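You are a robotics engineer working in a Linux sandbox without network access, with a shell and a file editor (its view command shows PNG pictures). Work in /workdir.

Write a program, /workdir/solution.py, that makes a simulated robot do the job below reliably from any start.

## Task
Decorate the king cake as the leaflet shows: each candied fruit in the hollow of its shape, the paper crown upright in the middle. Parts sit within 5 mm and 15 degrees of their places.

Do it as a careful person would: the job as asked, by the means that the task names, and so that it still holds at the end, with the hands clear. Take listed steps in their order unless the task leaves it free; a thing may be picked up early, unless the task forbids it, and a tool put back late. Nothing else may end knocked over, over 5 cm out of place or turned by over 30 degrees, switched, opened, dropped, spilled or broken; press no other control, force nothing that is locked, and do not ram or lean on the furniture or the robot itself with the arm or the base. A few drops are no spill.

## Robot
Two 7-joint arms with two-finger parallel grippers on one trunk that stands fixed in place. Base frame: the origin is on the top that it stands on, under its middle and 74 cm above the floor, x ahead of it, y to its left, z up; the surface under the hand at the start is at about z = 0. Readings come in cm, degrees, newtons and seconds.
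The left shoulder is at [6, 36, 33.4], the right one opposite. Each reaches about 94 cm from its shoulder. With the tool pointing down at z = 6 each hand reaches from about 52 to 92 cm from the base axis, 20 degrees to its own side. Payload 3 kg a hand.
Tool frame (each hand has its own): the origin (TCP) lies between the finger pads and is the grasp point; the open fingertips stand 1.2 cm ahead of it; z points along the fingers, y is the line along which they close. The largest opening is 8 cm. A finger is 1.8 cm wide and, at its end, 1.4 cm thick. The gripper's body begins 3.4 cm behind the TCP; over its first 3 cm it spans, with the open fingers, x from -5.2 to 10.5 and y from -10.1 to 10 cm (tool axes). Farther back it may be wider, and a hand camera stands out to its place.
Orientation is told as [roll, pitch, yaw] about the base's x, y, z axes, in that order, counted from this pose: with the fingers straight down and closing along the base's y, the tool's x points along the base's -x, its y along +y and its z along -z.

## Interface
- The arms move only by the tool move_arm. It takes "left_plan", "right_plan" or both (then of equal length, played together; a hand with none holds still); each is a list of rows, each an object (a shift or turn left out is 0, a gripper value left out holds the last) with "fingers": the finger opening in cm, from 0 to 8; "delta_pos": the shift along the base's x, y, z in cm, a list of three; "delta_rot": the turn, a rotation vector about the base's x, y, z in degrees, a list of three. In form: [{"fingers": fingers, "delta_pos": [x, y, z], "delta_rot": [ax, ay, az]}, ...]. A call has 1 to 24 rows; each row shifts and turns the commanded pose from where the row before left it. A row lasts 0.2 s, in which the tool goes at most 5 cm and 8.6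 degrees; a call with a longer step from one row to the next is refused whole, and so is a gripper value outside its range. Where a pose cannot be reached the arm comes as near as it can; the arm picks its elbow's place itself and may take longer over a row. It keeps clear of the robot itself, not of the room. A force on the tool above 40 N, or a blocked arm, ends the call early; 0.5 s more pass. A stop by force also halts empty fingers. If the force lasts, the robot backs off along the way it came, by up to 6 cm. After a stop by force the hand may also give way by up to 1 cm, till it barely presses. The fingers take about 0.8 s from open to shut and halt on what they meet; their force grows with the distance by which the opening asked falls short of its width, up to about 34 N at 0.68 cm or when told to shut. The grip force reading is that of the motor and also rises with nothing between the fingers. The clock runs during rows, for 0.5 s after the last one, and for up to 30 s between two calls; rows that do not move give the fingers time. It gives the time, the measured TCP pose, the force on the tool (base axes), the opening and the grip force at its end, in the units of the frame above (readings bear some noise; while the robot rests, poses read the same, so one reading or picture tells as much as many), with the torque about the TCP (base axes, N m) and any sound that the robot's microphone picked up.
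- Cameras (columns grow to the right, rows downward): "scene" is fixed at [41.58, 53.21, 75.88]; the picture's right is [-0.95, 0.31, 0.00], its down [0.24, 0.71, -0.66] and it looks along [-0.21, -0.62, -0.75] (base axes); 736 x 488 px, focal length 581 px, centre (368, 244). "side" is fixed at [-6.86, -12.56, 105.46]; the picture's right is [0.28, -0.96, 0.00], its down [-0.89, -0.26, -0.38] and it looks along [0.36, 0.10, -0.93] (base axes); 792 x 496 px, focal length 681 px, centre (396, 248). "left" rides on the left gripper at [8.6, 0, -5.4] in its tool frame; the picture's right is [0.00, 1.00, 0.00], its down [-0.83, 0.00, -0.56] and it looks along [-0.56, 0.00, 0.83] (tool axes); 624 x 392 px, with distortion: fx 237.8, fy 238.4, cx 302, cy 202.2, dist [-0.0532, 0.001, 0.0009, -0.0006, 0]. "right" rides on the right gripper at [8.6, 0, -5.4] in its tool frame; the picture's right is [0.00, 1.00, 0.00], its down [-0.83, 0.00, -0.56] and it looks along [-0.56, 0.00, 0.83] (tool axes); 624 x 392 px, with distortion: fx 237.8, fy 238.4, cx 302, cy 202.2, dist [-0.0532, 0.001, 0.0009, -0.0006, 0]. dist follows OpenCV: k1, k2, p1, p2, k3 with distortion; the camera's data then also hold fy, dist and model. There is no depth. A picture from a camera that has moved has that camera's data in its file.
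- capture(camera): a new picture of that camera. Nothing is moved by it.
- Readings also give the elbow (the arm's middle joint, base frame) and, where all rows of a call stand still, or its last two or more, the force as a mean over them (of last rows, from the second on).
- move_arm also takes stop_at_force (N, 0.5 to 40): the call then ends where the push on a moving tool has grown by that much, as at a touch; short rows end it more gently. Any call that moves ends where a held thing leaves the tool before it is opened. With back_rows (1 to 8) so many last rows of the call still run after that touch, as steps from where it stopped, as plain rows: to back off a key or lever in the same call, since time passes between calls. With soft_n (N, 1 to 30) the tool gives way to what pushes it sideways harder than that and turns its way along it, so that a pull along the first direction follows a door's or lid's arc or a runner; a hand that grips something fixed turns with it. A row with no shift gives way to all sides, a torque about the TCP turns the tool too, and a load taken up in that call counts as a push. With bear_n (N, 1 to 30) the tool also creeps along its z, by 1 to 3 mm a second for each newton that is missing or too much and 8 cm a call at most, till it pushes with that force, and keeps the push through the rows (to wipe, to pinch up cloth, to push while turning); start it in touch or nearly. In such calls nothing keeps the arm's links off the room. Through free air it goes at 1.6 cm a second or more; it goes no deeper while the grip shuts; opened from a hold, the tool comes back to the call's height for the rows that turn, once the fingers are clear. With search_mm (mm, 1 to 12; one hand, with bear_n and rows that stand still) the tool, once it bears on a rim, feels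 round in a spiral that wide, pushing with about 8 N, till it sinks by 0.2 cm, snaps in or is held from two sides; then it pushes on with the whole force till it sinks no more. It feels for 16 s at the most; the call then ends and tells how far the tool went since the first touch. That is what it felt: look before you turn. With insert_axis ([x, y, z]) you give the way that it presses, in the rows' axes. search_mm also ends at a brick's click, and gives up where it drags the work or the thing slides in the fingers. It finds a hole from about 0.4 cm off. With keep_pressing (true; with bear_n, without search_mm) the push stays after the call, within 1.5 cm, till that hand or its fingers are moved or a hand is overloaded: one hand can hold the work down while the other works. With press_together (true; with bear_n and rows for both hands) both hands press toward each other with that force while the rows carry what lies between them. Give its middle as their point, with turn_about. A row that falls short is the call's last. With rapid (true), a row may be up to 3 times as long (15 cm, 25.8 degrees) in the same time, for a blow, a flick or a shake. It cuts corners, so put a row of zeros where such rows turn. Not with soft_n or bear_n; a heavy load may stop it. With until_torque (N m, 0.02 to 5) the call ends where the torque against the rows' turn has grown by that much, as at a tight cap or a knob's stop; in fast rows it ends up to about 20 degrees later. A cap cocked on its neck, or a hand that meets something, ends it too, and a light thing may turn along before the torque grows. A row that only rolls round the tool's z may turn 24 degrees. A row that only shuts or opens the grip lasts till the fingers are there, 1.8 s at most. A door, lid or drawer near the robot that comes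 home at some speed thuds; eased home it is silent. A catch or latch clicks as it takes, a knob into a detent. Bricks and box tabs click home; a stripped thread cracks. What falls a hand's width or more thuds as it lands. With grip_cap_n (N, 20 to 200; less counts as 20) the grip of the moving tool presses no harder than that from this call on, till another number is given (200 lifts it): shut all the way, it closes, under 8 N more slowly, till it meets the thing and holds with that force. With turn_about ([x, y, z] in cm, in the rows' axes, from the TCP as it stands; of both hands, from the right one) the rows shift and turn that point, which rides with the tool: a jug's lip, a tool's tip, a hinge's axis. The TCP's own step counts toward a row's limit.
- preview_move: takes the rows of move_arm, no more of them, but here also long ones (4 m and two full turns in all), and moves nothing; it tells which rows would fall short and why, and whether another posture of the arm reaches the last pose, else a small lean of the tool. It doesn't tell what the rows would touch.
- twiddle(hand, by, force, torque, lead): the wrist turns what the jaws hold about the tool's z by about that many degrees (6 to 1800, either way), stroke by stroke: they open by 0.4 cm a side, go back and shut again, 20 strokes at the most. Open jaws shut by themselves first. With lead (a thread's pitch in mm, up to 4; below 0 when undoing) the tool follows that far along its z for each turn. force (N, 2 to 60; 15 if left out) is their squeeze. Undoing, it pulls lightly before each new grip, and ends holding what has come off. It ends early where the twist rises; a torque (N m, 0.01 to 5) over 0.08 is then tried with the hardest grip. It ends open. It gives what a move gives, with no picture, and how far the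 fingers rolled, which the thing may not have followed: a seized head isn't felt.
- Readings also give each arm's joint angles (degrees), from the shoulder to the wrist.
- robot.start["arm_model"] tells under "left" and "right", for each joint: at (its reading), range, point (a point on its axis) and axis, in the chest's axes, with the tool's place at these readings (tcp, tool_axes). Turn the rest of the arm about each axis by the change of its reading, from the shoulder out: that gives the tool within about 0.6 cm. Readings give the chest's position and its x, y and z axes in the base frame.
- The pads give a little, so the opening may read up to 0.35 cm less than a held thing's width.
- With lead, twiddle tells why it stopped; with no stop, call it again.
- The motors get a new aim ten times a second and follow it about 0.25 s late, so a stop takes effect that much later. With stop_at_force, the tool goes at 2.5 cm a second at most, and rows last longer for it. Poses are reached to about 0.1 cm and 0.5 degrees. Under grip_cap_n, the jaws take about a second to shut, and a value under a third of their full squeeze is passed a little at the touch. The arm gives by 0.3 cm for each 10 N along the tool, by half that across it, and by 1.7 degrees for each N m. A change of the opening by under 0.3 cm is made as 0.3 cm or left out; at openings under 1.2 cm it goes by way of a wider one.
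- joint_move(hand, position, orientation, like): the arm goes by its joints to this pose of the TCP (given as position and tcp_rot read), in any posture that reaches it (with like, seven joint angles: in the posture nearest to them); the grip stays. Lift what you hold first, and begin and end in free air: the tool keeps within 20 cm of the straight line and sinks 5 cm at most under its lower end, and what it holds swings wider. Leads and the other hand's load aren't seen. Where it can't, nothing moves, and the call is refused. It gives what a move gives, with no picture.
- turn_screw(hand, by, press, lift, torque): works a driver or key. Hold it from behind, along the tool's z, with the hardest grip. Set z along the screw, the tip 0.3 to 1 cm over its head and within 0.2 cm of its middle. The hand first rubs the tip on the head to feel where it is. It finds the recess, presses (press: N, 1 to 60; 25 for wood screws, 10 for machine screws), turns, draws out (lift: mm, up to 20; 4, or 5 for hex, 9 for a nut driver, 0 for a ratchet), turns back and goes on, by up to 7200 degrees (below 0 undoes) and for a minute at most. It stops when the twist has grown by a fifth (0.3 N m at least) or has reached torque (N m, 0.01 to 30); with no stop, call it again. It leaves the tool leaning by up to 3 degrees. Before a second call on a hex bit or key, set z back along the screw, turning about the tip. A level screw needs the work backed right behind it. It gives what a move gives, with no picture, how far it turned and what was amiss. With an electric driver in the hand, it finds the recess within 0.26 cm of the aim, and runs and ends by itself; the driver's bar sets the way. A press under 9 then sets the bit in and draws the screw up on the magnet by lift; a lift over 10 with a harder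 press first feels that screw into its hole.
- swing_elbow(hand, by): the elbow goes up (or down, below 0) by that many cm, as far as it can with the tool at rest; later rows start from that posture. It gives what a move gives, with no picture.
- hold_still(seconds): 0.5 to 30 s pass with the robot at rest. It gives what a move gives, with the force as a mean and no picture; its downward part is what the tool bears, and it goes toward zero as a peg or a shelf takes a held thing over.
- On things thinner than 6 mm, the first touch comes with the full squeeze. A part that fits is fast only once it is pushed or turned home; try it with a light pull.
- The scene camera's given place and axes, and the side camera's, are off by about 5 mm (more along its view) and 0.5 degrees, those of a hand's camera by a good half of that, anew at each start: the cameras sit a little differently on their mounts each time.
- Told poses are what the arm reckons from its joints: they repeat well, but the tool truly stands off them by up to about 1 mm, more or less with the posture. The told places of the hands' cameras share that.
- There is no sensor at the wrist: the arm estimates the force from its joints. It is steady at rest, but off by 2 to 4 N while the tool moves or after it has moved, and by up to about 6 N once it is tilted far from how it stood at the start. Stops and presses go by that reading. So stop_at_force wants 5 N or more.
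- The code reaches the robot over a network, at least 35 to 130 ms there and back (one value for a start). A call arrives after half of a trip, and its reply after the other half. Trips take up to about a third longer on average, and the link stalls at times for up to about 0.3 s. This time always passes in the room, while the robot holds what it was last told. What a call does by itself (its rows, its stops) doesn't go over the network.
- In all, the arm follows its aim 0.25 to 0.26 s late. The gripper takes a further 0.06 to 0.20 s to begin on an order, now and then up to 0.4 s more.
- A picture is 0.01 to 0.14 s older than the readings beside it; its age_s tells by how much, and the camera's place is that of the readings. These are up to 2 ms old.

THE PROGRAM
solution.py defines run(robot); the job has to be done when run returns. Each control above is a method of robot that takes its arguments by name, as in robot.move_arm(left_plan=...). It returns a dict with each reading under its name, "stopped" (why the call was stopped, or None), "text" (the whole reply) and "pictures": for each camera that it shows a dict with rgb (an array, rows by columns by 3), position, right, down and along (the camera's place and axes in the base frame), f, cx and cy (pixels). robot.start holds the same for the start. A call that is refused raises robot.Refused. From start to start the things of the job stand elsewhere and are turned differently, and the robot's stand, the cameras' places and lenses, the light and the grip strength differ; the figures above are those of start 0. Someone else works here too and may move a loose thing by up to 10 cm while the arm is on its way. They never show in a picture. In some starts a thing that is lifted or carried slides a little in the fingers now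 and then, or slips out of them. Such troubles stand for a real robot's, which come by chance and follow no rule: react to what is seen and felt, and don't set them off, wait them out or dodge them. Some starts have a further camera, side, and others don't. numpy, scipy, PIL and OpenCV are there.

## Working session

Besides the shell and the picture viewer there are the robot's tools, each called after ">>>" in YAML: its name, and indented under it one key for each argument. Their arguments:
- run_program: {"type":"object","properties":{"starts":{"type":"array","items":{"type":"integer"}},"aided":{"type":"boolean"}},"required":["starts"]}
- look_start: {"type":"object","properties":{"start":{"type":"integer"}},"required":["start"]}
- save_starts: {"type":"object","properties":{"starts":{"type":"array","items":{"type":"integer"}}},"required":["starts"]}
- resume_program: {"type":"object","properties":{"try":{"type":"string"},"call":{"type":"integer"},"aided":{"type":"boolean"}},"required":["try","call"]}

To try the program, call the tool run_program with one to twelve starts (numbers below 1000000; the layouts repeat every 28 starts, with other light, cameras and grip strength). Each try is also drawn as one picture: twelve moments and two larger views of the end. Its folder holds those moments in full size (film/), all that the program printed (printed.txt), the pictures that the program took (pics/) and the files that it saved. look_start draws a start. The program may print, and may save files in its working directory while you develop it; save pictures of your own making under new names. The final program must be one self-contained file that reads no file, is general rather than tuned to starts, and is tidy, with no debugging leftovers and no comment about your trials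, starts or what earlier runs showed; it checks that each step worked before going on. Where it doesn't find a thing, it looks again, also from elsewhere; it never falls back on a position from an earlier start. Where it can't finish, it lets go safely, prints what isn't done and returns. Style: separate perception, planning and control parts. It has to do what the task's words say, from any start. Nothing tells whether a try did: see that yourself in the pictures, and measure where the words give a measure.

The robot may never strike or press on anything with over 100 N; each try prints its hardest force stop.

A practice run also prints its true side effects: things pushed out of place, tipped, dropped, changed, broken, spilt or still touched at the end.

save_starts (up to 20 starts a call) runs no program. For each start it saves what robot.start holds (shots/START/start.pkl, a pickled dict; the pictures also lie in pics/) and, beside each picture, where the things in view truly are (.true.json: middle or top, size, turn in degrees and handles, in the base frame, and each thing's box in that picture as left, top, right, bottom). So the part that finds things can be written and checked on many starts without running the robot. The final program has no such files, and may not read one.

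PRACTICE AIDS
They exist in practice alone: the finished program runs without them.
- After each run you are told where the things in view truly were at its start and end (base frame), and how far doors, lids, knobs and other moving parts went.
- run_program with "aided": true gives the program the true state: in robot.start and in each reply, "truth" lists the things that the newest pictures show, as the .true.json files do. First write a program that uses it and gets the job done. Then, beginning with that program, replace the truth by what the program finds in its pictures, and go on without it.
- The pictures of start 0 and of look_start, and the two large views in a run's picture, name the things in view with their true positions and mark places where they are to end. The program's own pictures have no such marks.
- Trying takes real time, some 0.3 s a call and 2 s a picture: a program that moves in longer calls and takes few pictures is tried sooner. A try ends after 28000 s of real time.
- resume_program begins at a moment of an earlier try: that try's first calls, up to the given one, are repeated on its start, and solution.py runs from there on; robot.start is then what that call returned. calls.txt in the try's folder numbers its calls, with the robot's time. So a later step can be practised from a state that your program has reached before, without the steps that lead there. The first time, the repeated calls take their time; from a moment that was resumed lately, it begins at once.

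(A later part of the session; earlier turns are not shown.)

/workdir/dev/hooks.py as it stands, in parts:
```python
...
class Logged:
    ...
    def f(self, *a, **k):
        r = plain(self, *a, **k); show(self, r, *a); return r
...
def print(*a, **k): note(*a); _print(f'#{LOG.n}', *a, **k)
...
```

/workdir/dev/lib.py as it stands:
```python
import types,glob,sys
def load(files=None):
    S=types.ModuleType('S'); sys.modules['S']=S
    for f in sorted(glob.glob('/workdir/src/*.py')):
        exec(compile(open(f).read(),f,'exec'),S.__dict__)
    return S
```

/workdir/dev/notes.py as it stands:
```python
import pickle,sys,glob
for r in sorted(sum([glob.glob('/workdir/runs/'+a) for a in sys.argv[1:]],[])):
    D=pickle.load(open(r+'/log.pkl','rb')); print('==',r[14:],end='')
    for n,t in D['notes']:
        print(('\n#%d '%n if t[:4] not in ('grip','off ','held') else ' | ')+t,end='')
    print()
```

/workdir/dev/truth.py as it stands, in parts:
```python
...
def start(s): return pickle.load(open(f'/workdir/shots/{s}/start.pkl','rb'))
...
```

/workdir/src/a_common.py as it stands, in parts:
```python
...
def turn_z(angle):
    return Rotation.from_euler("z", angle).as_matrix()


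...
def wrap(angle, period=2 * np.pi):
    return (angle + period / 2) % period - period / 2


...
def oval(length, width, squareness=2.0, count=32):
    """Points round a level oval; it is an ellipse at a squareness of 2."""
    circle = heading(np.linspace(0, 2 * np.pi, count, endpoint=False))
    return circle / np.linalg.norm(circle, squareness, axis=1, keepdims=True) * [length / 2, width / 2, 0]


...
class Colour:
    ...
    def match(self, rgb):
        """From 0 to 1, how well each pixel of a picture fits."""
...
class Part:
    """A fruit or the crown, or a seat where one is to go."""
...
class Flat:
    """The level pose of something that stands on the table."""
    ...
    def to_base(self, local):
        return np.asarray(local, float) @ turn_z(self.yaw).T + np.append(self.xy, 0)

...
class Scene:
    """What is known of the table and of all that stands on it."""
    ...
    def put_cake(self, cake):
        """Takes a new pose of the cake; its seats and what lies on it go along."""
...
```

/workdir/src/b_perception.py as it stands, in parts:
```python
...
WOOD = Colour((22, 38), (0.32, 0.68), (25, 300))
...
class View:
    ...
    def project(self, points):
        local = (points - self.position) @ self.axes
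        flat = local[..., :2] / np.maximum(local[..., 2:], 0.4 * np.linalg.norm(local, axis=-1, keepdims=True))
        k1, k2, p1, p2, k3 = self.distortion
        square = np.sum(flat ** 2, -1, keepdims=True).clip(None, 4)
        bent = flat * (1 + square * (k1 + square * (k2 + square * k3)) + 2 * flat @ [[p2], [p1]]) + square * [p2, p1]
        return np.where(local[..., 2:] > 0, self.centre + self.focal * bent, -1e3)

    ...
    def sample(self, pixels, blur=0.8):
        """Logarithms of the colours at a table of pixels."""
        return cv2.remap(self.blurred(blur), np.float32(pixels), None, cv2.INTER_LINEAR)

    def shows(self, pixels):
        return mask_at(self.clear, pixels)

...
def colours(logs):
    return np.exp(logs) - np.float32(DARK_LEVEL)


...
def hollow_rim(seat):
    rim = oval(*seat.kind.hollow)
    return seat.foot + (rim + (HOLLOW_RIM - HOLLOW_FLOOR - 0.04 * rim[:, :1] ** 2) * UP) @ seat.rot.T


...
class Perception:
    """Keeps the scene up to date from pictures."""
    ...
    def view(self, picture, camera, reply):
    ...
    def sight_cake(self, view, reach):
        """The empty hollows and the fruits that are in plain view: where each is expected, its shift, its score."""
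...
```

>>> run_program:
  starts: [28,31,37,49]
  aided: true

```text
start 28: the program ran to its end; ended at 433 s after 334 calls; force stops 0; side effects: none; picture: runs/014_start28/film.png
truly, at the start (base frame, cm): candied orange middle [25.5, 19.3, 1.2], turned 29.0 degrees; candied cherry middle [29.9, -40.5, 1.4], turned -3.0 degrees; candied pumpkin strip middle [32.6, 14.2, 1.1], turned 21.0 degrees; candied fig middle [39.9, -32.0, 1.8], turned -13.0 degrees; candied orange middle [35.5, -39.4, 1.2], turned 33.0 degrees; candied cherry middle [36.5, 21.7, 1.4], turned 31.0 degrees; candied pumpkin strip middle [28.4, -33.9, 1.1], turned 35.0 degrees; candied fig middle [26.4, 13.0, 1.8], turned -3.0 degrees; candied orange middle [37.9, 15.2, 1.2], turned -4.0 degrees; candied cherry middle [31.1, 20.3, 1.4], turned 11.0 degrees; candied pumpkin strip middle [41.2, -38.3, 1.1], turned -11.0 degrees; candied fig middle [34.3, -32.8, 1.8], turned 28.0 degrees; paper crown middle [19.9, -57.4, 2.0], turned 5.0 degrees; leaflet middle [61.4, -4.2, 13.3], turned -94.0 degrees; fruit dish middle [34.7, -36.2, 0.6], turned -78.0 degrees; king cake middle [33.7, -8.0, 2.8], turned -90.0 degrees
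truly, at the end (base frame, cm): candied orange middle [25.5, -8.1, 5.6], turned -1.0 degrees; candied cherry middle [26.7, -12.1, 5.8], turned 71.0 degrees; candied pumpkin strip middle [29.6, -1.0, 5.6], turned -60.0 degrees; candied fig middle [26.5, -4.0, 6.2], turned 48.0 degrees; candied orange middle [37.7, -1.0, 5.6], turned 62.0 degrees; candied cherry middle [33.7, 0.0, 5.8], turned 9.0 degrees; candied pumpkin strip middle [29.6, -15.2, 5.6], turned 60.0 degrees; candied fig middle [40.7, -3.8, 6.2], turned -41.0 degrees; candied orange middle [37.8, -15.1, 5.6], turned -59.0 degrees; candied cherry middle [40.8, -12.2, 5.8], turned -42.0 degrees; candied pumpkin strip middle [42.0, -8.1, 5.6], turned 0.0 degrees; candied fig middle [33.7, -16.3, 6.2], turned 74.0 degrees; paper crown middle [33.6, -8.3, 2.4], turned 135.0 degrees; leaflet middle [57.1, 69.0, 13.3], turned -90.0 degrees; cinnamon shaker middle [34.7, 45.5, 4.1], turned -90.0 degrees; silver sieve middle [34.2, 55.0, 1.2], turned -90.0 degrees
#171 Trying again: the fig is not where it was.
#196 Trying again: the fig is not where it was.
#203 Trying again: the fig is not where it was.
#305 examined paper crown False 0.11 0.0
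#334 Not done: 1 x paper crown.
#334 pics 127 cpu 42 sim 433.3

start 31: the program ran to its end; ended at 622 s after 401 calls; force stops 0; side effects: none; picture: runs/014_start31/film.png
truly, at the start (base frame, cm): candied orange middle [19.8, 30.1, 1.2], turned 38.0 degrees; candied cherry middle [28.1, -26.6, 1.4], turned -11.0 degrees; candied pumpkin strip middle [27.5, 26.0, 1.1], turned 29.0 degrees; candied fig middle [39.2, -19.5, 1.8], turned -20.0 degrees; candied orange middle [33.8, -26.3, 1.2], turned 25.0 degrees; candied cherry middle [30.3, 34.1, 1.4], turned 40.0 degrees; candied pumpkin strip middle [27.5, -19.9, 1.1], turned 27.0 degrees; candied fig middle [21.6, 23.9, 1.8], turned 5.0 degrees; candied orange middle [32.7, 27.8, 1.2], turned 5.0 degrees; candied cherry middle [25.2, 31.9, 1.4], turned 19.0 degrees; candied pumpkin strip middle [39.7, -26.0, 1.1], turned -19.0 degrees; candied fig middle [33.5, -19.6, 1.8], turned 21.0 degrees; paper crown middle [9.2, -14.8, 2.0], turned -113.0 degrees; leaflet middle [61.4, -7.6, 13.3], turned -88.0 degrees; fruit dish middle [33.5, -22.9, 0.6], turned -86.0 degrees; king cake middle [33.7, 2.0, 2.8], turned -90.0 degrees
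truly, at the end (base frame, cm): candied orange middle [37.7, 9.2, 5.6], turned 48.0 degrees; candied cherry middle [40.8, -2.2, 5.8], turned 5.0 degrees; candied pumpkin strip middle [29.6, -5.1, 5.6], turned 60.0 degrees; candied fig middle [33.7, -6.1, 6.2], turned 2.0 degrees; candied orange middle [37.8, -5.1, 5.6], turned 114.0 degrees; candied cherry middle [33.7, 10.2, 5.8], turned 18.0 degrees; candied pumpkin strip middle [29.6, 9.2, 5.6], turned -60.0 degrees; candied fig middle [26.6, 6.2, 6.2], turned -25.0 degrees; candied orange middle [25.5, 2.0, 5.6], turned 1.0 degrees; candied cherry middle [26.5, -2.1, 5.8], turned -16.0 degrees; candied pumpkin strip middle [41.9, 2.1, 5.6], turned 0.0 degrees; candied fig middle [40.8, 6.1, 6.2], turned 51.0 degrees; paper crown middle [33.7, 2.2, 2.4], turned -112.0 degrees; cinnamon shaker middle [34.7, 55.5, 4.1], turned -90.0 degrees; leaflet middle [57.1, 79.0, 13.3], turned -90.0 degrees; silver sieve middle [34.2, 65.0, 1.2], turned -90.0 degrees
#56 Trying again: the orange is not where it was.
#61 Trying again: joint_move was refused: it found no way there; nothing moved.
#79 Trying again: no hand can bring a orange to its place.
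#80 Trying again: no hand can bring a orange to its place.
#80 Trying again: no hand can bring a orange to its place.
#80 Trying again: no hand can bring a orange to its place.
#80 Trying again: no hand can bring a orange to its place.
#80 Trying again: no hand can bring a orange to its place.
#96 Trying again: the cake is not where it was.
#119 Trying again: joint_move was refused: it found no way there; nothing moved.
#121 Trying again: joint_move was refused: it found no way there; nothing moved.
#123 Trying again: joint_move was refused: it found no way there; nothing moved.
#125 Trying again: joint_move was refused: it found no way there; nothing moved.
#127 Trying again: joint_move was refused: it found no way there; nothing moved.
#127 Trying again: the pumpkin strip could not be set down.
#145 Trying again: joint_move was refused: it found no way there; nothing moved.
#147 Trying again: joint_move was refused: it found no way there; nothing moved.
#149 Trying again: joint_move was refused: it found no way there; nothing moved.
#151 Trying again: joint_move was refused: it found no way there; nothing moved.
#153 Trying again: joint_move was refused: it found no way there; nothing moved.
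#153 Trying again: the pumpkin strip could not be set down.
#309 Trying again: no hand can bring a orange to its place.
#309 Trying again: no hand can bring a orange to its place.
#309 Trying again: no hand can bring a orange to its place.
#309 Trying again: no hand can bring a orange to its place.
#309 Trying again: no hand can bring a orange to its place.
#309 Trying again: no hand can bring a orange to its place.
#309 Trying again: no hand can bring a orange to its place.
#309 Trying again: no hand can bring a orange to its place.
#309 Trying again: no hand can bring a orange to its place.
#309 Trying again: no hand can bring a orange to its place.
#330 examined paper crown False 0.0 0.0
#400 examined orange True 0.17 0.21
#401 Not done: 1 x orange.
#401 Not done: 1 x paper crown.
#401 pics 152 cpu 160 sim 622.2

start 37: the program ran to its end; ended at 454 s after 350 calls; force stops 0; side effects: rei cherry2 broken; rei cherry3 broken; rei fig3 broken; picture: runs/014_start37/film.png
truly, at the start (base frame, cm): candied orange middle [28.4, -7.9, 1.2], turned 9.0 degrees; candied cherry middle [26.7, -71.6, 1.4], turned 3.0 degrees; candied pumpkin strip middle [33.3, -15.1, 1.1], turned 1.0 degrees; candied fig middle [35.8, -62.1, 1.8], turned -7.0 degrees; candied orange middle [32.2, -70.0, 1.2], turned 38.0 degrees; candied cherry middle [39.5, -9.3, 1.4], turned 12.0 degrees; candied pumpkin strip middle [24.5, -65.2, 1.1], turned 41.0 degrees; candied fig middle [27.1, -14.2, 1.8], turned -23.0 degrees; candied orange middle [38.7, -16.0, 1.2], turned -23.0 degrees; candied cherry middle [34.0, -8.8, 1.4], turned -9.0 degrees; candied pumpkin strip middle [37.8, -68.3, 1.1], turned -5.0 degrees; candied fig middle [30.3, -63.5, 1.8], turned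 34.0 degrees; paper crown middle [14.9, -84.7, 2.0], turned 12.0 degrees; king cake middle [33.7, -38.0, 2.8], turned -90.0 degrees; fruit dish middle [31.0, -66.8, 0.6], turned -73.0 degrees; leaflet middle [60.4, -33.7, 13.3], turned -93.0 degrees
truly, at the end (base frame, cm): candied orange middle [25.4, -38.1, 5.6], turned -2.0 degrees; candied cherry middle [26.6, -42.2, 5.8], turned 33.0 degrees; candied pumpkin strip middle [29.6, -45.1, 5.6], turned 60.0 degrees; candied fig middle [33.6, -46.2, 6.2], turned -9.0 degrees; candied orange middle [37.8, -45.1, 5.6], turned 119.0 degrees; candied cherry middle [33.7, -29.9, 5.8], turned 59.0 degrees; candied pumpkin strip middle [29.5, -30.9, 5.6], turned 120.0 degrees; candied fig middle [40.6, -33.9, 6.2], turned -16.0 degrees; candied orange middle [37.7, -31.0, 5.6], turned -118.0 degrees; candied cherry middle [40.8, -42.2, 5.8], turned -61.0 degrees; candied pumpkin strip middle [42.0, -38.0, 5.6], turned 0.0 degrees; candied fig middle [26.3, -34.0, 6.2], turned 93.0 degrees; paper crown middle [33.4, -38.1, 2.4], turned -21.0 degrees; leaflet middle [57.1, 39.0, 13.3], turned -90.0 degrees; cinnamon shaker middle [34.7, 15.5, 4.1], turned -90.0 degrees; silver sieve middle [34.2, 25.0, 1.2], turned -90.0 degrees
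#161 Trying again: the right hand did not get there: stopped (right hand): the held thing left the tool; the commanded pose is now the measured one.
#179 Trying again: the fig has slipped out of the fingers.
#193 Trying again: the fingers met nothing.
#244 Trying again: the cherry has slipped out of the fingers.
#278 Trying again: the cherry has slipped out of the fingers.
#348 examined paper crown True 0.21 0.0
#350 The cake is decorated.
#350 pics 127 cpu 49 sim 453.9

start 49: the program ran to its end; ended at 2717 s after 1545 calls; force stops 0; side effects: none; picture: runs/014_start49/film.png
truly, at the start (base frame, cm): candied orange middle [29.3, -13.6, 1.2], turned 2.0 degrees; candied cherry middle [23.8, -76.9, 1.4], turned -7.0 degrees; candied pumpkin strip middle [33.2, -21.4, 1.1], turned -7.0 degrees; candied fig middle [34.4, -69.0, 1.8], turned -16.0 degrees; candied orange middle [29.5, -76.2, 1.2], turned 29.0 degrees; candied cherry middle [40.2, -16.5, 1.4], turned 4.0 degrees; candied pumpkin strip middle [22.7, -70.2, 1.1], turned 32.0 degrees; candied fig middle [27.2, -19.7, 1.8], turned -31.0 degrees; candied orange middle [38.4, -23.0, 1.2], turned -31.0 degrees; candied cherry middle [34.7, -15.3, 1.4], turned -17.0 degrees; candied pumpkin strip middle [35.3, -75.4, 1.1], turned -15.0 degrees; candied fig middle [28.7, -69.5, 1.8], turned 25.0 degrees; paper crown middle [12.1, -80.4, 2.0], turned -6.0 degrees; cinnamon shaker middle [34.7, 5.5, 4.1], turned -90.0 degrees; king cake middle [33.7, -48.0, 2.8], turned -90.0 degrees; silver sieve middle [34.2, 15.0, 1.2], turned -90.0 degrees
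truly, at the end (base frame, cm): candied orange middle [36.3, -46.1, 1.2], turned -31.0 degrees; candied cherry middle [27.2, -52.3, 5.8], turned 24.0 degrees; candied pumpkin strip middle [42.5, -48.1, 5.6], turned 0.0 degrees; candied fig middle [35.4, -50.8, 2.8], turned 80.0 degrees; candied orange middle [36.1, -49.3, 1.2], turned -33.0 degrees; candied cherry middle [41.5, -52.2, 5.8], turned -48.0 degrees; candied pumpkin strip middle [36.3, -47.8, 2.1], turned -12.0 degrees; candied fig middle [41.3, -44.0, 6.2], turned -91.0 degrees; candied orange middle [32.8, -50.9, 1.3], turned -41.0 degrees; candied cherry middle [34.3, -39.9, 5.8], turned -66.0 degrees; candied pumpkin strip middle [33.0, -48.5, 1.5], turned -54.0 degrees; candied fig middle [37.4, -49.0, 3.8], turned 75.0 degrees; paper crown middle [32.7, -47.3, 4.2], turned 47.0 degrees; leaflet middle [57.1, 29.0, 13.3], turned -90.0 degrees; shaker caddy middle [29.2, 29.0, 1.9], turned -90.0 degrees; silver sieve middle [34.2, 15.0, 1.2], turned -90.0 degrees
ring a orange to its place.
#840 Trying again: no hand can bring a orange to its place.
#864 Trying again: no hand can bring a orange to its place.
#888 Trying again: no hand can bring a orange to its place.
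#912 Trying again: no hand can bring a orange to its place.
#936 Trying again: no hand can bring a orange to its place.
#951 Trying again: no hand can bring a orange to its place.
#951 Trying again: no hand can bring a orange to its place.
#951 Trying again: no hand can bring a orange to its place.
#999 Trying again: no hand can bring a fig to its place.
#1023 Trying again: no hand can bring a fig to its place.
#1047 Trying again: no hand can bring a fig to its place.
#1071 Trying again: no hand can bring a fig to its place.
#1096 Trying again: no hand can bring a fig to its place.
#1120 Trying again: no hand can bring a fig to its place.
#1144 Trying again: no hand can bring a fig to its place.
#1168 Trying again: no hand can bring a fig to its place.
#1192 Trying again: no hand can bring a fig to its place.
#1216 Trying again: no hand can bring a fig to its place.
#1232 Trying again: the paper crown has slipped out of the fingers.
#1256 Trying again: no hand can bring a orange to its place.
#1256 Trying again: no hand can bring a orange to its place.
#1256 Trying again: no hand can bring a orange to its place.
#1256 Trying again: no hand can bring a orange to its place.
#1256 Trying again: no hand can bring a orange to its place.
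#1256 Trying again: no hand can bring a orange to its place.
#1256 Trying again: no hand can bring a orange to its place.
#1256 Trying again: no hand can bring a orange to its place.
#1256 Trying again: no hand can bring a orange to its place.
#1256 Trying again: no hand can bring a orange to its place.
#1304 Trying again: no hand can bring a fig to its place.
#1328 Trying again: no hand can bring a fig to its place.
#1352 Trying again: no hand can bring a fig to its place.
#1376 Trying again: no hand can bring a fig to its place.
#1400 Trying again: no hand can bring a fig to its place.
#1424 Trying again: no hand can bring a fig to its place.
#1448 Trying again: no hand can bring a fig to its place.
#1472 Trying again: no hand can bring a fig to its place.
#1496 Trying again: no hand can bring a fig to its place.
#1520 Trying again: no hand can bring a fig to its place.
#1545 Not done: 3 x orange.
#1545 Not done: 2 x pumpkin strip.
#1545 Not done: 2 x fig.
#1545 Not done: 1 x paper crown.
#1545 pics 653 cpu 550 sim 2716.9
```

```bash
cd /workdir && python3 dev/notes.py 014_start28 014_start37 | cut -c1-230; python3 dev/notes.py 014_start49 | head -40 | cut -c1-230
```

```text
== 014_start28
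#35 cake [33.72 -8.03] 0.2 dishes 2 leaflet 1 edges [ 39.28 -59.97  45.03] parts 13 ['left', 'right']
#35 orange r+20 c4 [ 35.57 -39.42] | grip 1.91 5.2N | off [-0.04  0.04  0.  ] 2
#53 orange l+0 c2 [37.94 15.17] | grip 1.91 5.1N | off [0.03 0.   0.  ] 2
#73 orange l+30 c6 [25.45 19.31] | grip 1.94 5.1N | off [0.03 0.07 0.  ] 4
#91 pumpki l+20 c6 [ 28.37 -33.89] | grip 1.42 8.6N | off [-0.04  0.06  0.  ] 2
#109 pumpki r+0 c1 [ 41.26 -38.28] | grip 1.42 9.3N | off [0.01 0.   0.  ] 0
#130 pumpki r+0 c1 [32.59 14.25] | grip 1.42 8.9N | off [-0.01  0.07  0.  ] 2
#148 fig r+0 c2 [ 39.9  -31.93] | grip 2.7 2.9N | off [-0.1  -0.03  0.  ] 0
#166 fig r-20 c4 [ 34.33 -32.83]
#171 Trying again: the fig is not where it was.
#174 fig r+0 c2 [26.36 12.99] | grip 2.67 4.1N | off [ 0.01 -0.17  0.  ] 0
#191 fig r-20 c4 [ 34.29 -32.77]
#196 Trying again: the fig is not where it was.
#199 fig r-20 c4 [ 34.25 -32.73]
#203 Trying again: the fig is not where it was.
#206 fig r-20 c4 [ 34.28 -32.75] | grip 2.67 4.4N | off [ 0.08 -0.05  0.  ] 0
#223 cherry r-20 c5 [ 29.86 -40.43] | grip 2.0 4.5N | off [-0.01  0.    0.  ] 0
#240 cherry r+0 c1 [36.41 21.8 ] | grip 2.0 4.3N | off [-0.03  0.04  0.  ] 0
#258 cherry r-10 c2 [31.03 20.41] | grip 2.0 4.4N | off [0.03 0.   0.  ] 0
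#279 paper  r-10 c15 [ 19.96 -57.34] | grip 5.45 1.5N | off [ 0.   -0.11  0.  ] 0
#305 examined paper crown False 0.11 0.0
#334 Not done: 1 x paper crown.
#334 pics 127 cpu 42 sim 433.3
== 014_start37
#38 cake [ 33.65 -38.05] 0.1 dishes 2 leaflet 1 edges [ 38.35 -59.95  54.05] parts 14 ['left', 'right']
#38 orange r-10 c3 [ 32.09 -69.96] | grip 1.89 6.9N | off [0.05 0.05 0.  ] 6
#55 orange r+30 c7 [28.32 -7.82] | grip 1.89 3.4N | off [0.03 0.04 0.  ] 0
#73 orange l+0 c2 [ 38.61 -15.98] | grip 1.89 6.8N | off [0.04 0.   0.  ] 2
#93 pumpki r+0 c1 [ 37.7  -68.23] | grip 1.41 12.4N | held [ 0.15 -0.    0.2 ] | off [0.19 0.03 0.  ] 0
#112 pumpki r+30 c7 [ 24.49 -64.99] | grip 1.43 11.9N | off [-0.06  0.    0.  ] 0
#130 pumpki r+30 c7 [ 33.24 -14.98] | grip 1.43 11.7N | off [0.03 0.1  0.  ] 0
#148 fig r+30 c7 [ 35.88 -62.05] | grip 2.65 5.6N
#161 Trying again: the right hand did not get there: stopped (right hand): the held thing left the tool; the commanded pose is now the measured one. | off [-0.07  0.    0.  ] 0
#169 fig r+42 c7 [ 30.27 -63.47] | grip 2.29 18.4N | held None
#179 Trying again: the fig has slipped out of the fingers.
#182 fig r+42 c7 [ 30.03 -63.56]
#193 Trying again: the fingers met nothing.
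#194 fig r+42 c7 [ 30.31 -63.42] | grip 2.37 5.1N | held [-0.14 -0.   -0.2 ] | off [-0.26  0.05  0.  ] 0
#213 fig l+0 c1 [ 27.11 -14.24] | grip 2.67 5.0N | off [ 0.04 -0.36  0.  ] 0
#234 cherry l+10 c2 [39.51 -9.26] | grip 1.95 11.3N | held None
#244 Trying again: the cherry has slipped out of the fingers.
#249 cherry r+30 c6 [ 26.64 -71.64] | grip 1.83 3.0N | off [ 0.   -0.07  0.  ] 0
#268 cherry r+0 c1 [33.88 -8.75] | grip 1.57 20.6N | held None
#278 Trying again: the cherry has slipped out of the fingers.
#283 cherry l+10 c2 [ 39.83 -10.42] | grip 1.87 4.7N | off [-0.04  0.03  0.  ] 0
#301 cherry r+0 c1 [33.91 -8.74] | grip 1.68 5.1N | off [-0.06 -0.03  0.  ] 0
#325 paper  r+20 c10 [ 14.92 -84.77] | grip 5.33 3.7N | off [ 0.   -0.09  0.  ] 0
#348 examined paper crown True 0.21 0.0
#350 The cake is decorated.
#350 pics 127 cpu 49 sim 453.9
== 014_start49
#23 cake [ 33.67 -47.97] 0.1 dishes 2 leaflet 1 edges [ 39.33 -60.03  50.97] parts 13 ['right']
#23 orange r+0 c4 [ 29.51 -76.1 ] | grip 1.92 5.2N
#37 Trying again: the cake is not where it was.
#45 Trying again: the cake is not where it was.
#53 Trying again: the cake is not where it was.
#61 Trying again: the cake is not where it was.
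#69 Trying again: the cake is not where it was.
#71 Trying again: the orange could not be set down.
#98 orange r+0 c2 [ 38.36 -22.91] | grip 1.95 4.3N
#113 Trying again: the cake is not where it was.
#121 Trying again: the cake is not where it was.
#129 Trying again: the cake is not where it was.
#135 Trying again: the cake is not where it was.
#141 Trying again: the cake is not where it was.
#143 Trying again: the orange could not be set down.
#170 orange r+10 c2 [ 29.24 -13.57] | grip 1.85 11.4N
#184 Trying again: the cake is not where it was.
#190 Trying again: the cake is not where it was.
#196 Trying again: the cake is not where it was.
#202 Trying again: the cake is not where it was.
#208 Trying again: the cake is not where it was.
#210 Trying again: the orange could not be set down.
#237 pumpki r+0 c2 [ 35.25 -75.56] | grip 1.41 10.4N
#251 Trying again: the cake is not where it was.
#257 Trying again: the cake is not where it was.
#263 Trying again: the cake is not where it was.
#269 Trying again: the cake is not where it was.
#275 Trying again: the cake is not where it was.
#277 Trying again: the pumpkin strip could not be set down.
#304 pumpki r+0 c1 [ 22.77 -70.14] | grip 1.41 9.3N | held [ 0.12 -0.    0.17]
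#318 Trying again: the cake is not where it was.
#324 Trying again: the cake is not where it was.
#330 Trying again: the cake is not where it was.
#336 Trying again: the cake is not where it was.
#342 Trying again: the cake is not where it was.
#344 Trying again: the pumpkin strip could not be set down.
#371 pumpki r+10 c2 [ 33.09 -21.31] | grip 1.41 9.8N | off [0.06 0.07 0.  ] 0
#414 fig r+0 c1 [ 34.46 -68.85] | grip 2.69 2.7N
#428 Trying again: the cake is not where it was.
```

View /workdir/runs/014_start49/film.png

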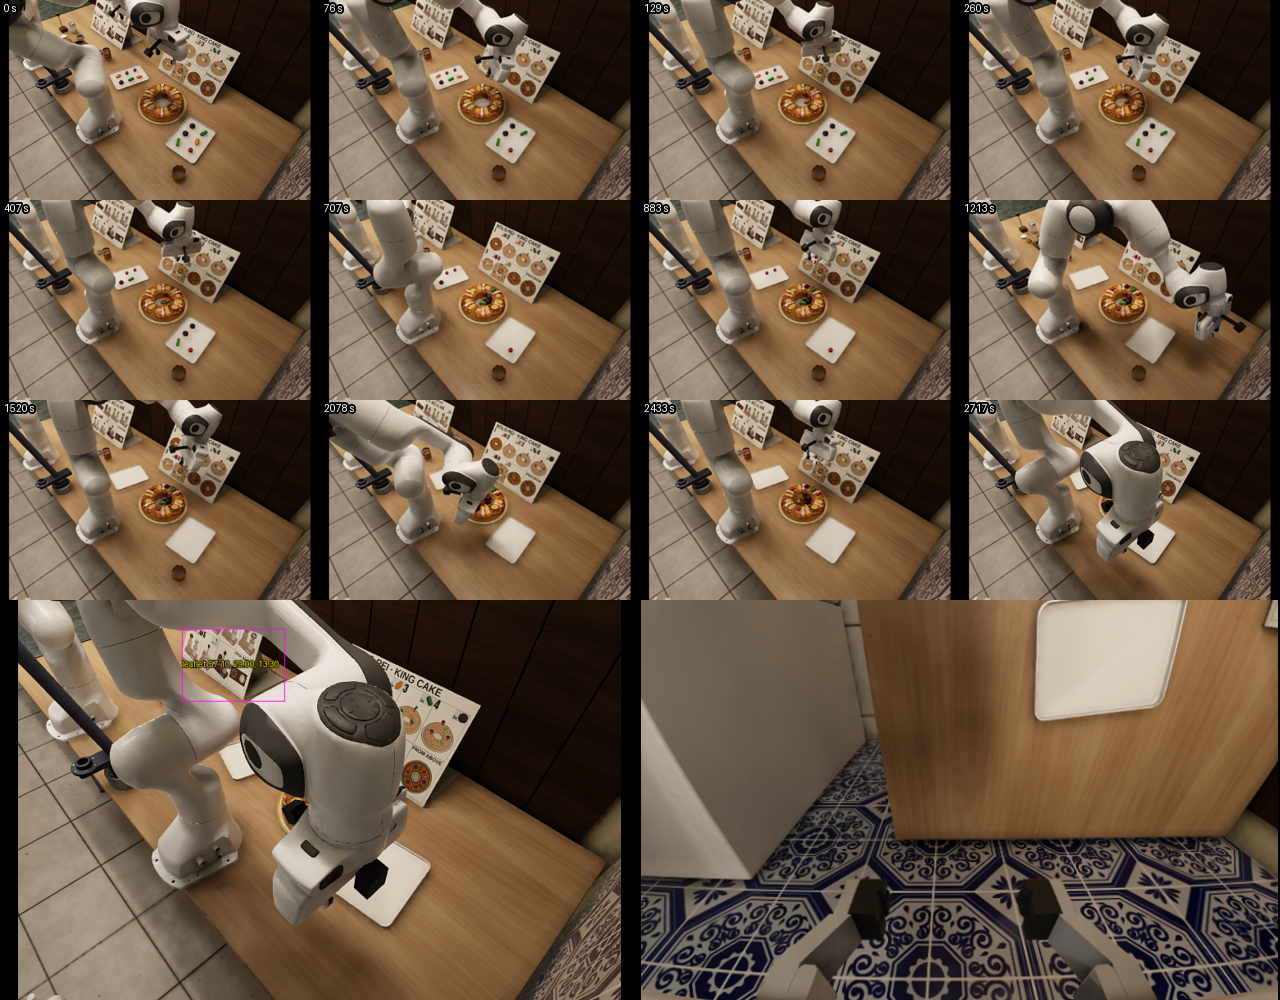

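```bash
cd /workdir && cat > dev/state.py <<'E'
import sys,time,pickle; sys.path.insert(0,'/workdir/dev')
import lib,data,cv2,numpy as np
from dataclasses import replace
S=lib.load(); np.set_printoptions(precision=2,suppress=True,linewidth=200)
K={'candied orange':S.ORANGE,'candied cherry':S.CHERRY,'candied fig':S.FIG,'candied pumpkin strip':S.STRIP,'paper crown':S.CROWN}
N={k.name:k for k in S.LEAFLET_STEPS}
def tpart(t):
    k=K[t['name']]; return S.Part(k,np.array([*t['centre'][:2],t['foot_top_z'][0]]),S.turn_z(np.radians(t['yaw'])))
_c={}
def run(r):
    if r not in _c: _c[r]=data.run(r)
    return _c[r]
def restore(st,c):
    s=c['scene']; sc=S.Scene()
    if s['cake']: sc.put_cake(S.Flat(*s['cake']))
    sc.parts=[S.Part(N[n],f.copy(),R.copy(),d) for n,f,R,d in s['parts']]; sc.dishes=[S.Flat(*d) for d in s['dishes']]; sc.leaflets=[S.Flat(*d) for d in s['leaflets']]
    sc.far_edge,sc.right_edge,sc.left_edge=s['edges']; E=S.Perception(sc,st)
    for k,v in s['corr'].items(): E.corrections[k][:]=v
    E.loads={h:S.Part(N[n],f,R) for h,(n,f,R) in s['loads'].items()}
    return sc,E,(E.view(c['pic'],c['camera'],c['read']) if 'pic' in c else None)
def at(r,n):
    st,C=run(r); c=next(c for c in C if c['n']>=n); return (c,)+restore(st,c)
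def image(v,z=1.): return cv2.resize(np.uint8(S.colours(v.logs[0])+.5)[:,:,::-1].copy(),None,fx=z,fy=z,interpolation=cv2.INTER_CUBIC)
def dots(im,v,P,z=1.,col=(255,255,0)):
    for u in v.project(P): cv2.circle(im,tuple(np.int32((u+.5)*z)),1,col,-1)
def crop(v,point,outlines=(),text='',half=75,z=2,gain=1):
    im=cv2.convertScaleAbs(image(v,z),alpha=gain)
    for o,col in zip(outlines,[(255,255,0),(255,0,255),(0,255,0)]*9): dots(im,v,o,z,col)
    im=cv2.getRectSubPix(im,(int(2*half*z),)*2,tuple(np.clip(v.project(point),0,[623,391])*z))
    for i,t in enumerate(text.split('\n')): cv2.putText(im,t,(2,14+15*i),0,.45,(0,255,255))
    return im
def sheet(ims,cols=4,path='/workdir/dev/t.png'):
    ims=list(ims); cols=min(cols,len(ims))
    while len(ims)%cols: ims.append(ims[0]*0)
    cv2.imwrite(path,np.vstack([np.hstack(ims[i:i+cols]) for i in range(0,len(ims),cols)]))
E
cat > dev/dbg1.py <<'E'
from state import *
ims=[]
for r,n in (('014_start49',37),('014_start49',113),('014_start31',96),('014_start49',428)):
    c,sc,E,v=at(r,n); m=E.sight_cake(v,.6); print(r,c['n'],c['where'],sc.cake.xy,E.corrections[c['camera']]*[1,1,1,57,57,57]); print([(s[:2].round(2).tolist(),round(float(x),2)) for p,s,x in m])
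    im=image(v)
    for s in sc.seats[:-1]: dots(im,v,S.hollow_rim(s))
    ims.append(im)
sheet(ims,2)
E
python3 dev/dbg1.py
```

```text
014_start49 37 decorate/bring/deliver [ 33.67 -47.97] [-0.11  0.09  0.18  0.26 -0.07  0.02]
[([0.41, 0.03], 0.16), ([0.08, 0.08], 0.16), ([0.21, 0.25], 0.2), ([-0.04, 0.08], 0.13), ([-0.21, 0.42], 0.16), ([0.27, 0.09], 0.18), ([0.03, -0.01], 0.21)]
014_start49 113 decorate/bring/deliver [ 33.73 -47.97] [-0.11  0.09  0.18  0.26 -0.07  0.02]
[([0.38, 0.57], 0.01), ([0.06, 0.74], 0.13), ([0.68, 0.8], 0.04), ([-0.7, 0.8], 0.0), ([-0.51, -0.39], 0.02), ([0.34, -0.42], 0.01), ([-0.76, -0.56], 0.0)]
014_start31 96 decorate/bring/deliver [33.74  2.  ] [-0.1  -0.1   0.22 -0.08  0.02 -0.  ]
[([-0.05, -0.2], 0.55), ([0.0, 0.15], 0.47), ([0.05, 0.1], 0.4), ([0.04, -0.22], 0.3), ([0.09, 0.13], 0.42), ([0.0, 0.0], 0.43), ([0.05, -0.05], 0.49)]
014_start49 428 decorate/bring/deliver [ 34.26 -48.15] [-0.11  0.09  0.18  0.26 -0.07  0.02]
[([-0.8, -0.8], 0.0), ([0.54, 0.37], 0.11), ([-0.72, -0.71], 0.07), ([-0.64, -0.8], 0.07), ([0.71, -0.1], 0.01), ([-0.8, 0.55], 0.07)]
```

View /workdir/dev/t.png

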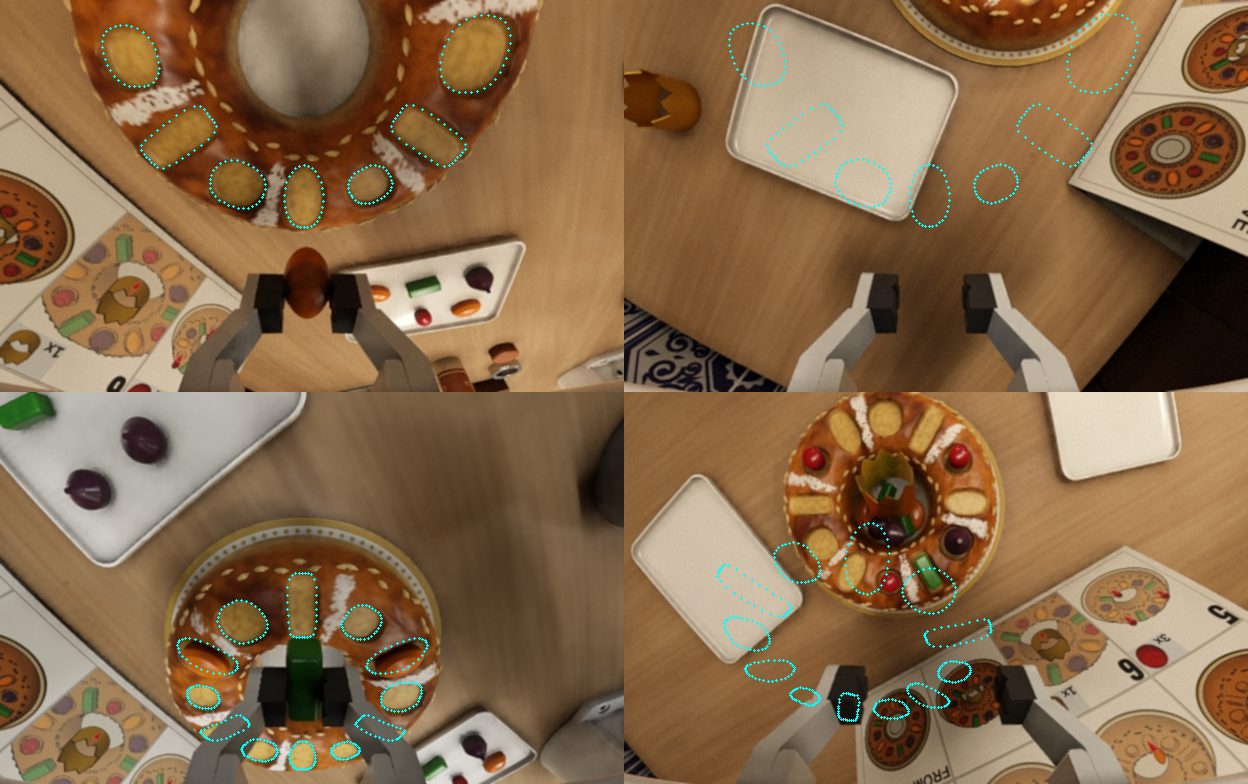

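```bash
cd /workdir && ls runs/014_start49/pics | grep png | wc -l; ls runs/014_start49/pics | grep png | sed -n '1,8p;20,24p;300,303p' | tr '\n' ' '; ls runs/014_start31/pics | grep png | wc -l;  ls runs/014_start31/pics | grep png | tail -3
cat > dev/dbg1.py <<'E'
from state import *
def hsv(rgb): 
    h=cv2.cvtColor(np.float32(rgb).reshape(1,1,3),cv2.COLOR_RGB2HSV)[0,0]; return '%3.0f/%.2f/%3.0f'%(S.wrap(h[0],360),h[1],h[2])
def chroma(rgb): return np.log(rgb[[0,2]]/rgb[1])
for r in ('014_start28','014_start31','014_start37','014_start49'):
    st,C=run(r)
    for hand in S.HANDS:
        cs=[c for c in C[:14] if c['camera']==hand and 'calibrate' in c['where']]
        if not cs: continue
        c=cs[-1]; later=next(x for x in C if 'pick_up' in x['where']); sc,E,v=restore(st,dict(c,scene=later['scene']))
        med=lambda P: np.median(S.colours(v.sample(v.project(P)[None][:,v.shows(v.project(P))]))[0],0)
        crumb=med(np.vstack([s.foot+S.oval(1,1,2,8) for s in sc.seats[:-1]])); plate=med(sc.cake.to_base(S.oval(3,3)+[0,0,.4]))
        wood=med(sc.cake.to_base(S.oval(38,31)[10:23])); 
        rgb=st['pictures'][hand]['rgb'].astype('f4'); m=S.WOOD.match(rgb)>.5; w0=np.median(rgb[m],0)
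        print(r,hand[0],'crumb',hsv(crumb),chroma(crumb),'plate',hsv(plate),chroma(plate),'wood',hsv(wood),chroma(wood),'start wood',hsv(w0),chroma(w0),'%.2f'%m.mean())
import truth
A=[]
for s in range(28):
    st=truth.start(s); o=[]
    for cam in ('left','right','scene'):
        rgb=st['pictures'][cam]['rgb'].astype('f4'); m=S.WOOD.match(rgb)>.5; w0=np.median(rgb[m],0); o.append(hsv(w0)+' %.2f'%m.mean())
    print(s,*o,sep=' | ')
E
python3 dev/dbg1.py
```

```text
657
000_left.png 000_right.png 000_scene.png 000_side.png 002_left.png 004_right.png 008_scene.png 009_right.png 040_right.png 042_right.png 044_right.png 047_right.png 049_right.png 156_right.png 1571_right.png 1573_right.png 1575_right.png 156
438_right.png
440_right.png
443_right.png
014_start28 l crumb  38/0.57/161 [ 0.23 -0.61] plate  35/0.18/131 [ 0.07 -0.12] wood  31/0.48/125 [ 0.26 -0.39] start wood  31/0.48/130 [ 0.26 -0.4 ] 0.40
014_start28 r crumb  41/0.55/181 [ 0.19 -0.61] plate  37/0.16/161 [ 0.06 -0.11] wood  33/0.47/148 [ 0.23 -0.39] start wood  32/0.52/111 [ 0.28 -0.46] 0.34
014_start31 l crumb  40/0.50/162 [ 0.19 -0.51] plate  35/0.16/138 [ 0.07 -0.1 ] wood  32/0.43/134 [ 0.22 -0.34] start wood  32/0.46/142 [ 0.25 -0.38] 0.34
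014_start31 r crumb  44/0.50/240 [ 0.14 -0.55] plate  42/0.08/210 [ 0.03 -0.06] wood  33/0.42/185 [ 0.2  -0.33] start wood  33/0.47/120 [ 0.24 -0.4 ] 0.39
014_start37 l crumb  41/0.58/181 [ 0.2  -0.67] plate  40/0.21/165 [ 0.07 -0.17] wood  34/0.52/139 [ 0.25 -0.47] start wood  35/0.48/159 [ 0.22 -0.43] 0.32
014_start37 r crumb  40/0.63/165 [ 0.24 -0.75] plate  38/0.25/148 [ 0.1  -0.19] wood  31/0.56/127 [ 0.31 -0.5 ] start wood  32/0.57/129 [ 0.31 -0.53] 0.43
014_start49 r crumb  36/0.63/193 [ 0.28 -0.7 ] plate  34/0.29/160 [ 0.13 -0.2 ] wood  31/0.55/157 [ 0.32 -0.49] start wood  30/0.56/147 [ 0.33 -0.49] 0.52
0 |  31/0.50/155 0.44 |  31/0.51/140 0.33 |  30/0.51/144 0.39
1 |  29/0.55/163 0.43 |  30/0.56/146 0.35 |  31/0.53/154 0.30
2 |  30/0.49/135 0.37 |  28/0.54/ 99 0.32 |  31/0.46/132 0.28
3 |  32/0.46/136 0.38 |  31/0.49/148 0.38 |  33/0.45/157 0.29
4 |  32/0.48/141 0.36 |  30/0.55/114 0.39 |  31/0.54/157 0.29
5 |  31/0.44/169 0.37 |  30/0.49/171 0.43 |  36/0.42/139 0.17
6 |  31/0.55/122 0.40 |  32/0.57/111 0.34 |  30/0.55/140 0.29
7 |  31/0.54/137 0.41 |  32/0.54/126 0.36 |  32/0.54/160 0.31
8 |  32/0.44/139 0.32 |  29/0.50/183 0.35 |  32/0.47/156 0.24
9 |  34/0.49/152 0.39 |  30/0.55/148 0.48 |  32/0.53/158 0.29
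10 |  30/0.44/171 0.34 |  31/0.50/126 0.36 |  32/0.45/165 0.32
11 |  34/0.42/113 0.23 |  35/0.47/120 0.43 |  34/0.47/144 0.27
12 |  33/0.50/140 0.30 |  32/0.52/127 0.41 |  34/0.47/158 0.32
13 |  33/0.47/161 0.38 |  35/0.49/113 0.28 |  35/0.43/138 0.27
14 |  31/0.49/168 0.43 |  31/0.51/128 0.40 |  30/0.48/153 0.35
15 |  30/0.47/135 0.30 |  30/0.51/118 0.32 |  31/0.47/133 0.20
16 |  35/0.49/114 0.31 |  32/0.53/106 0.34 |  35/0.46/130 0.21
17 |  31/0.48/160 0.37 |  29/0.53/132 0.35 |  32/0.53/152 0.27
18 |  30/0.50/161 0.44 |  29/0.54/118 0.32 |  33/0.48/141 0.38
19 |  30/0.47/133 0.34 |  31/0.50/105 0.21 |  29/0.46/127 0.22
20 |  32/0.47/157 0.32 |  35/0.45/143 0.38 |  34/0.49/173 0.29
21 |  35/0.51/151 0.31 |  33/0.58/156 0.60 |  33/0.54/121 0.23
22 |  33/0.49/144 0.39 |  29/0.54/123 0.47 |  32/0.49/121 0.31
23 |  33/0.50/136 0.28 |  34/0.53/134 0.31 |  33/0.48/171 0.37
24 |  33/0.42/125 0.36 |  32/0.48/109 0.41 |  32/0.48/123 0.36
25 |  31/0.48/181 0.36 |  32/0.54/142 0.28 |  32/0.50/174 0.28
26 |  35/0.50/162 0.39 |  32/0.50/131 0.36 |  33/0.49/180 0.34
27 |  29/0.44/141 0.37 |  31/0.46/ 98 0.35 |  29/0.47/130 0.27
```

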